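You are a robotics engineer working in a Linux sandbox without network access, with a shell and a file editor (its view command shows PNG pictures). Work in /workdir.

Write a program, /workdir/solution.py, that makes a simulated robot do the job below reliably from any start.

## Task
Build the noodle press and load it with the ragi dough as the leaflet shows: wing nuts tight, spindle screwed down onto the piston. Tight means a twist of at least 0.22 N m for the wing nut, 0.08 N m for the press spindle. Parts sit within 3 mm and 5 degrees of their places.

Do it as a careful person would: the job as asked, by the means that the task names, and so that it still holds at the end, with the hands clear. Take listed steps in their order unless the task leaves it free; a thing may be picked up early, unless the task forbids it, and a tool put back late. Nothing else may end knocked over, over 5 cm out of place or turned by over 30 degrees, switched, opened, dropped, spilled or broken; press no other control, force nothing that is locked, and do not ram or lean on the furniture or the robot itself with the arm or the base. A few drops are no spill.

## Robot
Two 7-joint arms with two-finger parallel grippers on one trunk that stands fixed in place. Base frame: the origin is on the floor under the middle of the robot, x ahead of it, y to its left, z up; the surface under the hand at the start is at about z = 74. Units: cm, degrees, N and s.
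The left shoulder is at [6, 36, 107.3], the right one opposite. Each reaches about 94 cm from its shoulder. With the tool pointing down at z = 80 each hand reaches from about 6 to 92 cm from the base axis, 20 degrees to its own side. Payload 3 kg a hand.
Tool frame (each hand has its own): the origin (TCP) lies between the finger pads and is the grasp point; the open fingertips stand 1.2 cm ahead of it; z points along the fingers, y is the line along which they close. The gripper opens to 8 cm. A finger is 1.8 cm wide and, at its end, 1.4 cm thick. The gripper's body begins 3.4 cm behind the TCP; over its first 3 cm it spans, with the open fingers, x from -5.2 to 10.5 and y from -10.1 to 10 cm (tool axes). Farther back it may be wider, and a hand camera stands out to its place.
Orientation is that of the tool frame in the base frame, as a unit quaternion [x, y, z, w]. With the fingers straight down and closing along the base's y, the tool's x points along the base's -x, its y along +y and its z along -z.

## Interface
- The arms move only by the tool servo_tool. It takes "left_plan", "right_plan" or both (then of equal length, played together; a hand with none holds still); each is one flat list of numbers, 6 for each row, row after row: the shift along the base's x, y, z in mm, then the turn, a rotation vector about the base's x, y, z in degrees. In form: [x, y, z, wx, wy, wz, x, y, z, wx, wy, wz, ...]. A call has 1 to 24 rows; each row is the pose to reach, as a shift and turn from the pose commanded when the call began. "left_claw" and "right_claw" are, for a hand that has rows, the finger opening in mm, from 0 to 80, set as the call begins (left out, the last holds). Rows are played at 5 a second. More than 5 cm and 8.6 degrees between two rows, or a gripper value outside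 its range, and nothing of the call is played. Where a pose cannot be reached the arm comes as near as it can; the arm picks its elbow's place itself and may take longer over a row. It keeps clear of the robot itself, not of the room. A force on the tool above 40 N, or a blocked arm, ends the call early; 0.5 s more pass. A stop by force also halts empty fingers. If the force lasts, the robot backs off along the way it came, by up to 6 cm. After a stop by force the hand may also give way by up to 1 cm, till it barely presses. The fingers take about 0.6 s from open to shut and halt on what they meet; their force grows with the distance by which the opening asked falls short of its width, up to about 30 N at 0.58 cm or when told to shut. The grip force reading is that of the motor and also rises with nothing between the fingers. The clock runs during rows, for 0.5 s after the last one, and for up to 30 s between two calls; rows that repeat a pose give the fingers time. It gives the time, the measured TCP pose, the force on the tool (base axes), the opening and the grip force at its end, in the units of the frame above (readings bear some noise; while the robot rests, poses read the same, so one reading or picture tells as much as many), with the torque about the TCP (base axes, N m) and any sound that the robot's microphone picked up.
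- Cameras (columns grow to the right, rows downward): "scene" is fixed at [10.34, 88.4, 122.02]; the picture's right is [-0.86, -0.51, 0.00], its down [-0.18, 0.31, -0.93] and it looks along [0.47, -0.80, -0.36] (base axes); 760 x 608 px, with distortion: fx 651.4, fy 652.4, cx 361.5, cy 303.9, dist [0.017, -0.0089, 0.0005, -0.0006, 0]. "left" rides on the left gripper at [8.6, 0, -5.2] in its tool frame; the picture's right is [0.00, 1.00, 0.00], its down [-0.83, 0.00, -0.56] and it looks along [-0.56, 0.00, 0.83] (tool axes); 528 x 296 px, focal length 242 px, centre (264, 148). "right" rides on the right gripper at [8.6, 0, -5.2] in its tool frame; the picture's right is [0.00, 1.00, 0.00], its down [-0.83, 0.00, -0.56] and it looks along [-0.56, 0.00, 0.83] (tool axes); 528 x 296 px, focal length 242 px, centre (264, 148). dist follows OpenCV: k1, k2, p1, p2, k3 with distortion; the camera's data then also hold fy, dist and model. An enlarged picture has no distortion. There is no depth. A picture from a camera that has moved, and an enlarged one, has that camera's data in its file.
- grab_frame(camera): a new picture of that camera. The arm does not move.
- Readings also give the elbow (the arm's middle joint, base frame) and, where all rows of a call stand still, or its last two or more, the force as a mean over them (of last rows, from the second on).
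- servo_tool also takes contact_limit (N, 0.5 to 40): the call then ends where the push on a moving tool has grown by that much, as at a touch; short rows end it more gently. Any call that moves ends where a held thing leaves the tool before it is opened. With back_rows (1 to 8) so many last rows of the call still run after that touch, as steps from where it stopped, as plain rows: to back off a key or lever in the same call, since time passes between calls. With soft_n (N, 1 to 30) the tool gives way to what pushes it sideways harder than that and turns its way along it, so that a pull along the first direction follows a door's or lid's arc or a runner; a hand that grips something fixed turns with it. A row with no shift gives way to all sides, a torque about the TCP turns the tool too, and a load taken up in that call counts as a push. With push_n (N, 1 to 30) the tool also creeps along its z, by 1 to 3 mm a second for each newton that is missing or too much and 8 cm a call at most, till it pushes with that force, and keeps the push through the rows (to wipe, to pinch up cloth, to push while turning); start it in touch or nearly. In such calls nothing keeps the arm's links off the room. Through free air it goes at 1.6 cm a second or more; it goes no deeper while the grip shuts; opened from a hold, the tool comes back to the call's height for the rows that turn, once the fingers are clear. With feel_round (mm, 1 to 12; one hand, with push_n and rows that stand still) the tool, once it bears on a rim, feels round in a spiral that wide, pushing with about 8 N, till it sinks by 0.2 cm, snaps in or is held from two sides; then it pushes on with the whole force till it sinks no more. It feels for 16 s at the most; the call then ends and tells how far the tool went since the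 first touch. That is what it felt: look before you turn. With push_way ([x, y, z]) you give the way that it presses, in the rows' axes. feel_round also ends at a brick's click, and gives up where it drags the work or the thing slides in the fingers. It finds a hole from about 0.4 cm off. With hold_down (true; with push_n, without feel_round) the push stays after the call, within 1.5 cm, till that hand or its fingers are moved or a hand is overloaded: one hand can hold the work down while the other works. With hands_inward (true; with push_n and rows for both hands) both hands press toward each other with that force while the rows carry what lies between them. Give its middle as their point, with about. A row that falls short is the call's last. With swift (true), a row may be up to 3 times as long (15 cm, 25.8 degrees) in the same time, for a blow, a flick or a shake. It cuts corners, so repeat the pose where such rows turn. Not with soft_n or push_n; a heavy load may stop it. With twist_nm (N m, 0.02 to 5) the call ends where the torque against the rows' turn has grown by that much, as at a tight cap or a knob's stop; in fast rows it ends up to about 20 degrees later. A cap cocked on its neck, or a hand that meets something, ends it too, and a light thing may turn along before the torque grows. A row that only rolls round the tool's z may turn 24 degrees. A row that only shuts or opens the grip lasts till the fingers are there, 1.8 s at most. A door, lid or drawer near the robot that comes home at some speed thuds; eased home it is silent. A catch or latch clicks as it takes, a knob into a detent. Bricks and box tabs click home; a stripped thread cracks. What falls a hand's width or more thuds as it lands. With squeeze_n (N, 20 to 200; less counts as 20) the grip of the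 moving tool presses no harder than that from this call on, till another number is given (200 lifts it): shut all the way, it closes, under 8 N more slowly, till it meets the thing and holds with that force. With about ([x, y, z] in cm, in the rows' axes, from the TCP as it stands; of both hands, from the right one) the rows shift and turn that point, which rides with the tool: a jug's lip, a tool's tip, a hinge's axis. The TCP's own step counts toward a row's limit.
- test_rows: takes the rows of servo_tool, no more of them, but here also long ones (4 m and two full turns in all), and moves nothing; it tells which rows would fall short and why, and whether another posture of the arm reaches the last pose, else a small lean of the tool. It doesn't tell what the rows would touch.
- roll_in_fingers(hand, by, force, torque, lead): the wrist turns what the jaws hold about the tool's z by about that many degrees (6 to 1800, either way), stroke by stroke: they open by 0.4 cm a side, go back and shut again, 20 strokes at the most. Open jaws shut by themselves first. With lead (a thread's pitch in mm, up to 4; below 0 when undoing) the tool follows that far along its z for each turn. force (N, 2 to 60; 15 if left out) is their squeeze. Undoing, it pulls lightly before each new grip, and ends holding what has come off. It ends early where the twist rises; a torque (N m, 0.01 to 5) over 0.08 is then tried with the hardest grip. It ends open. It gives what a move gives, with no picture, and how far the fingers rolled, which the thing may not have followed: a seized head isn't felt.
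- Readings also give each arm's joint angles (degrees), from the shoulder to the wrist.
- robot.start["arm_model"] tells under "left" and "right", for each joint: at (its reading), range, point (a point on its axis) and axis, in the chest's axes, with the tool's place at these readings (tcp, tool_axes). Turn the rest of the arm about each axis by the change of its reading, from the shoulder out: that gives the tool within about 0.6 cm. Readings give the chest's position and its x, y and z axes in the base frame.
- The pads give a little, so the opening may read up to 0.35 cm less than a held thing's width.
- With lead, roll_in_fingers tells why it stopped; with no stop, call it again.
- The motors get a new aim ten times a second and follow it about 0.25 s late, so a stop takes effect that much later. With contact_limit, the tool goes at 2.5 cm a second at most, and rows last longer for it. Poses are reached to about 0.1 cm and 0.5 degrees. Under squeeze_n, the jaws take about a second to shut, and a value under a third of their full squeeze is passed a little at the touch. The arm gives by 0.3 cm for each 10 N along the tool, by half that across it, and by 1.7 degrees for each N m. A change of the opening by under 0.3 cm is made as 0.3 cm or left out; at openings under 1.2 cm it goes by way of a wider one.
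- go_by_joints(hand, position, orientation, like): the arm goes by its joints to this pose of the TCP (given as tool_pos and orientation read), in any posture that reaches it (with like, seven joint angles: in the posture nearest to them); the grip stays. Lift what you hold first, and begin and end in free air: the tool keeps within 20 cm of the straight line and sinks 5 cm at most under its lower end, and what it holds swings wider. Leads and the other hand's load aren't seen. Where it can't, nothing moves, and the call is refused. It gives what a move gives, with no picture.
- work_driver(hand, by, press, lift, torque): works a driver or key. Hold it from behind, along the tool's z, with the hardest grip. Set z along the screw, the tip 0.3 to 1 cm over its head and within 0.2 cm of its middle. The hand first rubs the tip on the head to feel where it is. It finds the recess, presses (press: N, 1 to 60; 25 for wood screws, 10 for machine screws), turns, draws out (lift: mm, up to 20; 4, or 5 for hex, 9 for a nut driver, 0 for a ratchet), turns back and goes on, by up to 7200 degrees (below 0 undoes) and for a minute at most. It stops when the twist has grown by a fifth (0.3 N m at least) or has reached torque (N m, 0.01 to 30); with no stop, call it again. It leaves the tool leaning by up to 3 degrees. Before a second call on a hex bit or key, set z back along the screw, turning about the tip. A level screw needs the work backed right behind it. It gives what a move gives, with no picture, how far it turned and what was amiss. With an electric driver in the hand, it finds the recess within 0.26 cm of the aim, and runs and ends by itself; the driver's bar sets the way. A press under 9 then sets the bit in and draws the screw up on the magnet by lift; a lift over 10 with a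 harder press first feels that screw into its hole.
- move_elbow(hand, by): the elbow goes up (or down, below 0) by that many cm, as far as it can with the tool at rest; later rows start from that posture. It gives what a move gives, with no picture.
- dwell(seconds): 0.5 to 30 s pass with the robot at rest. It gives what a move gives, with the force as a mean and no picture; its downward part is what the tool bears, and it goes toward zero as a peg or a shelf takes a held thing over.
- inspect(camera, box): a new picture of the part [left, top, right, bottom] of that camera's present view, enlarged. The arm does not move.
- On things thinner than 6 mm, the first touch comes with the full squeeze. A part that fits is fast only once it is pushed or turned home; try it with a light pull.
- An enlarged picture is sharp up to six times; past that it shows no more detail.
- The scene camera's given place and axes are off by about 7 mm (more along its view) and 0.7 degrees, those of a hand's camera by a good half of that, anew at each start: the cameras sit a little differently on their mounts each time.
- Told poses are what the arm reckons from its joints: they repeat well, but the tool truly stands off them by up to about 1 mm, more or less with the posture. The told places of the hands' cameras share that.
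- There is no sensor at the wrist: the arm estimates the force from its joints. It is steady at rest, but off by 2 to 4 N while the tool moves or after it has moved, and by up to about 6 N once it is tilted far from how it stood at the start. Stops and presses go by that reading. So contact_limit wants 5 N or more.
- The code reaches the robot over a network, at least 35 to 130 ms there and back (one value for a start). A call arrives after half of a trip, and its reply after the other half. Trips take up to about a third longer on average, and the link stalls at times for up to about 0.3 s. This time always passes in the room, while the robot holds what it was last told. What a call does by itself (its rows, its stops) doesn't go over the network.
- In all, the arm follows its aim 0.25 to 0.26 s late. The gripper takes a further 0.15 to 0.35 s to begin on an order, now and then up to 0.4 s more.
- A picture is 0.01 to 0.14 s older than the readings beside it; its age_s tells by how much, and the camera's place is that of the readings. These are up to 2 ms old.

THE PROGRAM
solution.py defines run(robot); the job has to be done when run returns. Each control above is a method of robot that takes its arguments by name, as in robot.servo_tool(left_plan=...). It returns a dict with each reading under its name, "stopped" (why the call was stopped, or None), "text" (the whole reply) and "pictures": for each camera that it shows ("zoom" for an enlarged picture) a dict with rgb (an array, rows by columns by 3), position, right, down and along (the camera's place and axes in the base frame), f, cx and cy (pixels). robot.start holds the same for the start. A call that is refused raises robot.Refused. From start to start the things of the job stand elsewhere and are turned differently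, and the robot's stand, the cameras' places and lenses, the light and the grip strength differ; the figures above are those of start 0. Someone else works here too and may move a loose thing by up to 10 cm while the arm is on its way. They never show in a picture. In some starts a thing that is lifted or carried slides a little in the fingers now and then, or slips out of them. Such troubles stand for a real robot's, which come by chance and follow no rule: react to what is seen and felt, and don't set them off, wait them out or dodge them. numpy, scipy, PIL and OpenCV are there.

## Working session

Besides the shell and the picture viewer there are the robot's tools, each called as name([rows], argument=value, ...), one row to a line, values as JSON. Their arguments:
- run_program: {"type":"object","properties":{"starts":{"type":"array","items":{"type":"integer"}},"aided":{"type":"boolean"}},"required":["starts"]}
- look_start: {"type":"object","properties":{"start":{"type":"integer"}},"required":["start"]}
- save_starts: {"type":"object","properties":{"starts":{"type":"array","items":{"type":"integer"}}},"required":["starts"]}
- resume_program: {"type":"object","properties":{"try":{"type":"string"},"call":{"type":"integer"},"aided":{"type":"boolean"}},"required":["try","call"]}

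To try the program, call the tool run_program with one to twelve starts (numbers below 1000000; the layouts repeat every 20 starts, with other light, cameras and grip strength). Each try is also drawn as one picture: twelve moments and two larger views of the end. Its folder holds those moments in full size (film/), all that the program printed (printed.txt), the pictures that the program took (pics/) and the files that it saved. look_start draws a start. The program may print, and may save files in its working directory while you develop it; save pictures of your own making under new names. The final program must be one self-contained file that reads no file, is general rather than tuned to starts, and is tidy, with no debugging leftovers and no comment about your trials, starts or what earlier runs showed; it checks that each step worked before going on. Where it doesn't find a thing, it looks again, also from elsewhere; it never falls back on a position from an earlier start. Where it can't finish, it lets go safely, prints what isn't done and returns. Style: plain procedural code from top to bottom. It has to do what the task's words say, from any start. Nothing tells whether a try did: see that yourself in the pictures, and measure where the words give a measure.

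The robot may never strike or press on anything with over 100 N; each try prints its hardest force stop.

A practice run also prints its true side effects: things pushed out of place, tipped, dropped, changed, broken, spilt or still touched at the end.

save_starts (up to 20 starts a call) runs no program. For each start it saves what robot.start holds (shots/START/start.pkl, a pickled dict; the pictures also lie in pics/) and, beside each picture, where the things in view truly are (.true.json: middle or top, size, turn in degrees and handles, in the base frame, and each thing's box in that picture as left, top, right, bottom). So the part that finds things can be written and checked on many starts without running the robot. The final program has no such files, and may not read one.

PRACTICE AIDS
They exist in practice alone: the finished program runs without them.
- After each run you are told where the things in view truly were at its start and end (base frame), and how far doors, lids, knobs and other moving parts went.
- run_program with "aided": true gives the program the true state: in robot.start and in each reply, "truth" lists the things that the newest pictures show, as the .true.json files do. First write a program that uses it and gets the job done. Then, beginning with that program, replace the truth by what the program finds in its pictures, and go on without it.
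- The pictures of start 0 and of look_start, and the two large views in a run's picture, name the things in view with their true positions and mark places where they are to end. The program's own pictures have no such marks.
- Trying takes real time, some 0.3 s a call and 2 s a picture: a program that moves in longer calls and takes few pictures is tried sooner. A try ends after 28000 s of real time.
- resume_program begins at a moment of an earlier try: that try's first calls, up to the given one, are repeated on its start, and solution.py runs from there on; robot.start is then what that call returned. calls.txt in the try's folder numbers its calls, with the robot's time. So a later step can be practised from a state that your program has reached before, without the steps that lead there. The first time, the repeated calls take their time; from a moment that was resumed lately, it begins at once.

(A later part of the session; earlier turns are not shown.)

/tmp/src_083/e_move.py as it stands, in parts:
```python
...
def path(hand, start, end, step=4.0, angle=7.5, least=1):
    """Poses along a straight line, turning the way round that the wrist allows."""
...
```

View /workdir/runs/083_start244/film.png

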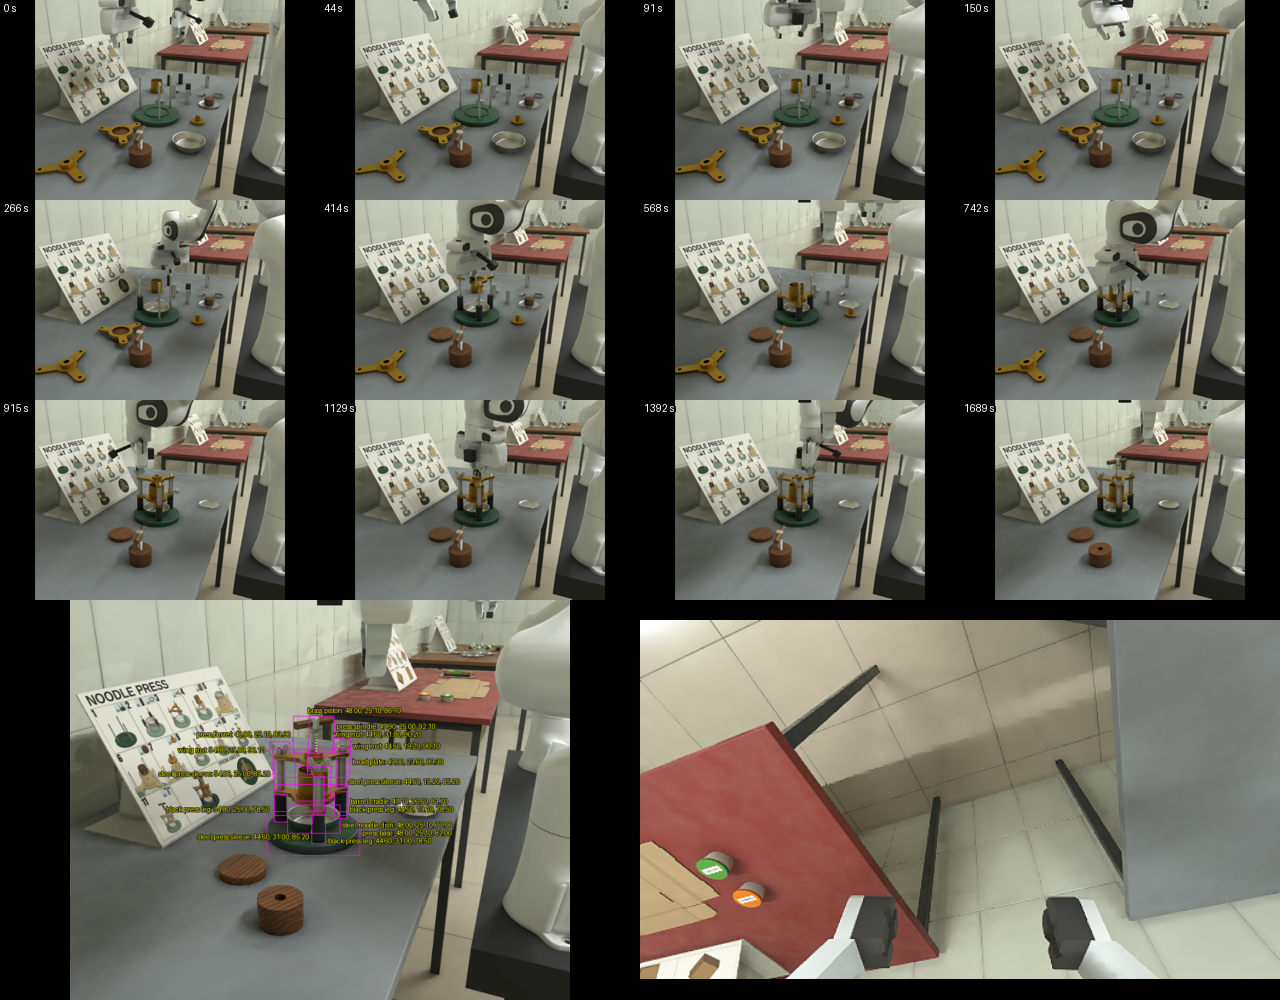

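```bash
cd /workdir && python - <<'E'
import glob,os,subprocess
S={236:[312,786,950],237:[425,541,753,992],238:[752],243:[143],244:[212,423,487],247:[637,983]}
import cv2,numpy as np
rows=[]
for s,ns in S.items():
    fs=sorted(glob.glob(f'runs/083_start{s}/pics/*_zoom.png'),key=lambda f:int(os.path.basename(f).split('_')[0]))
    num=[int(os.path.basename(f).split('_')[0]) for f in fs]
    for n in ns:
        i=num.index(n); t=[]
        for j in range(i-4,i+1):
            im=cv2.resize(cv2.imread(fs[j]),(196,110),interpolation=cv2.INTER_AREA); cv2.putText(im,f'{s}:{num[j]}',(2,11),0,.4,(0,255,255),1); t.append(im)
        rows.append(np.hstack(t+[np.full((110,8,3),255,np.uint8)]))
cv2.imwrite('/tmp/m1.png',np.vstack([np.hstack(rows[i:i+2]) for i in range(0,len(rows),2)]))
E
```

```text
(no output)
```

View /tmp/m1.png

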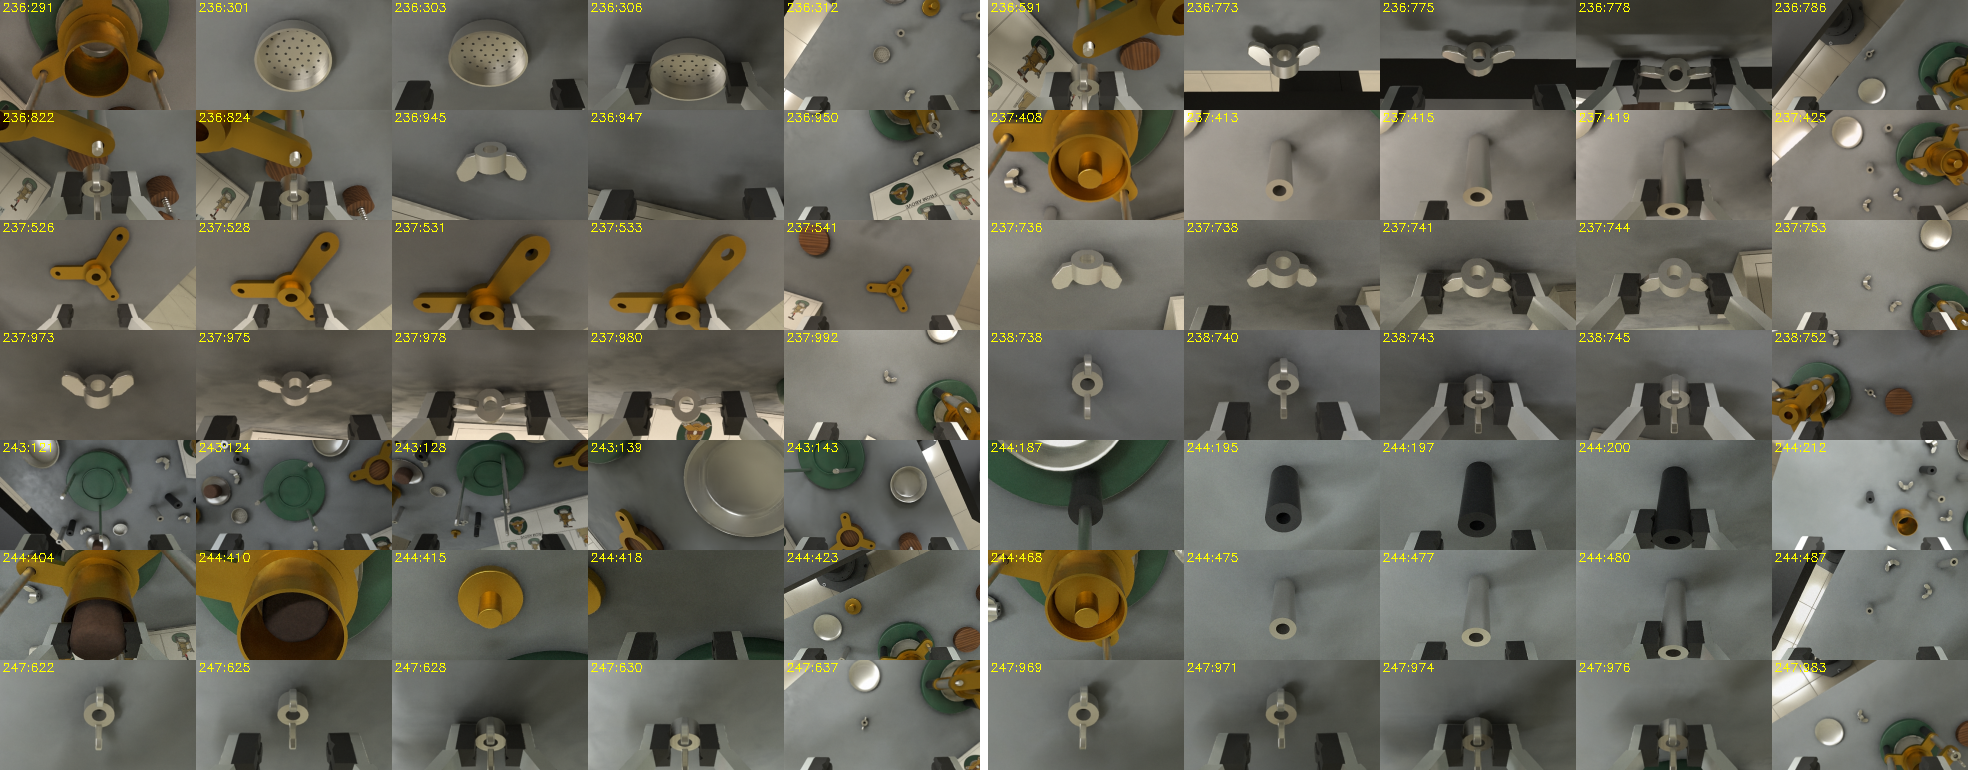

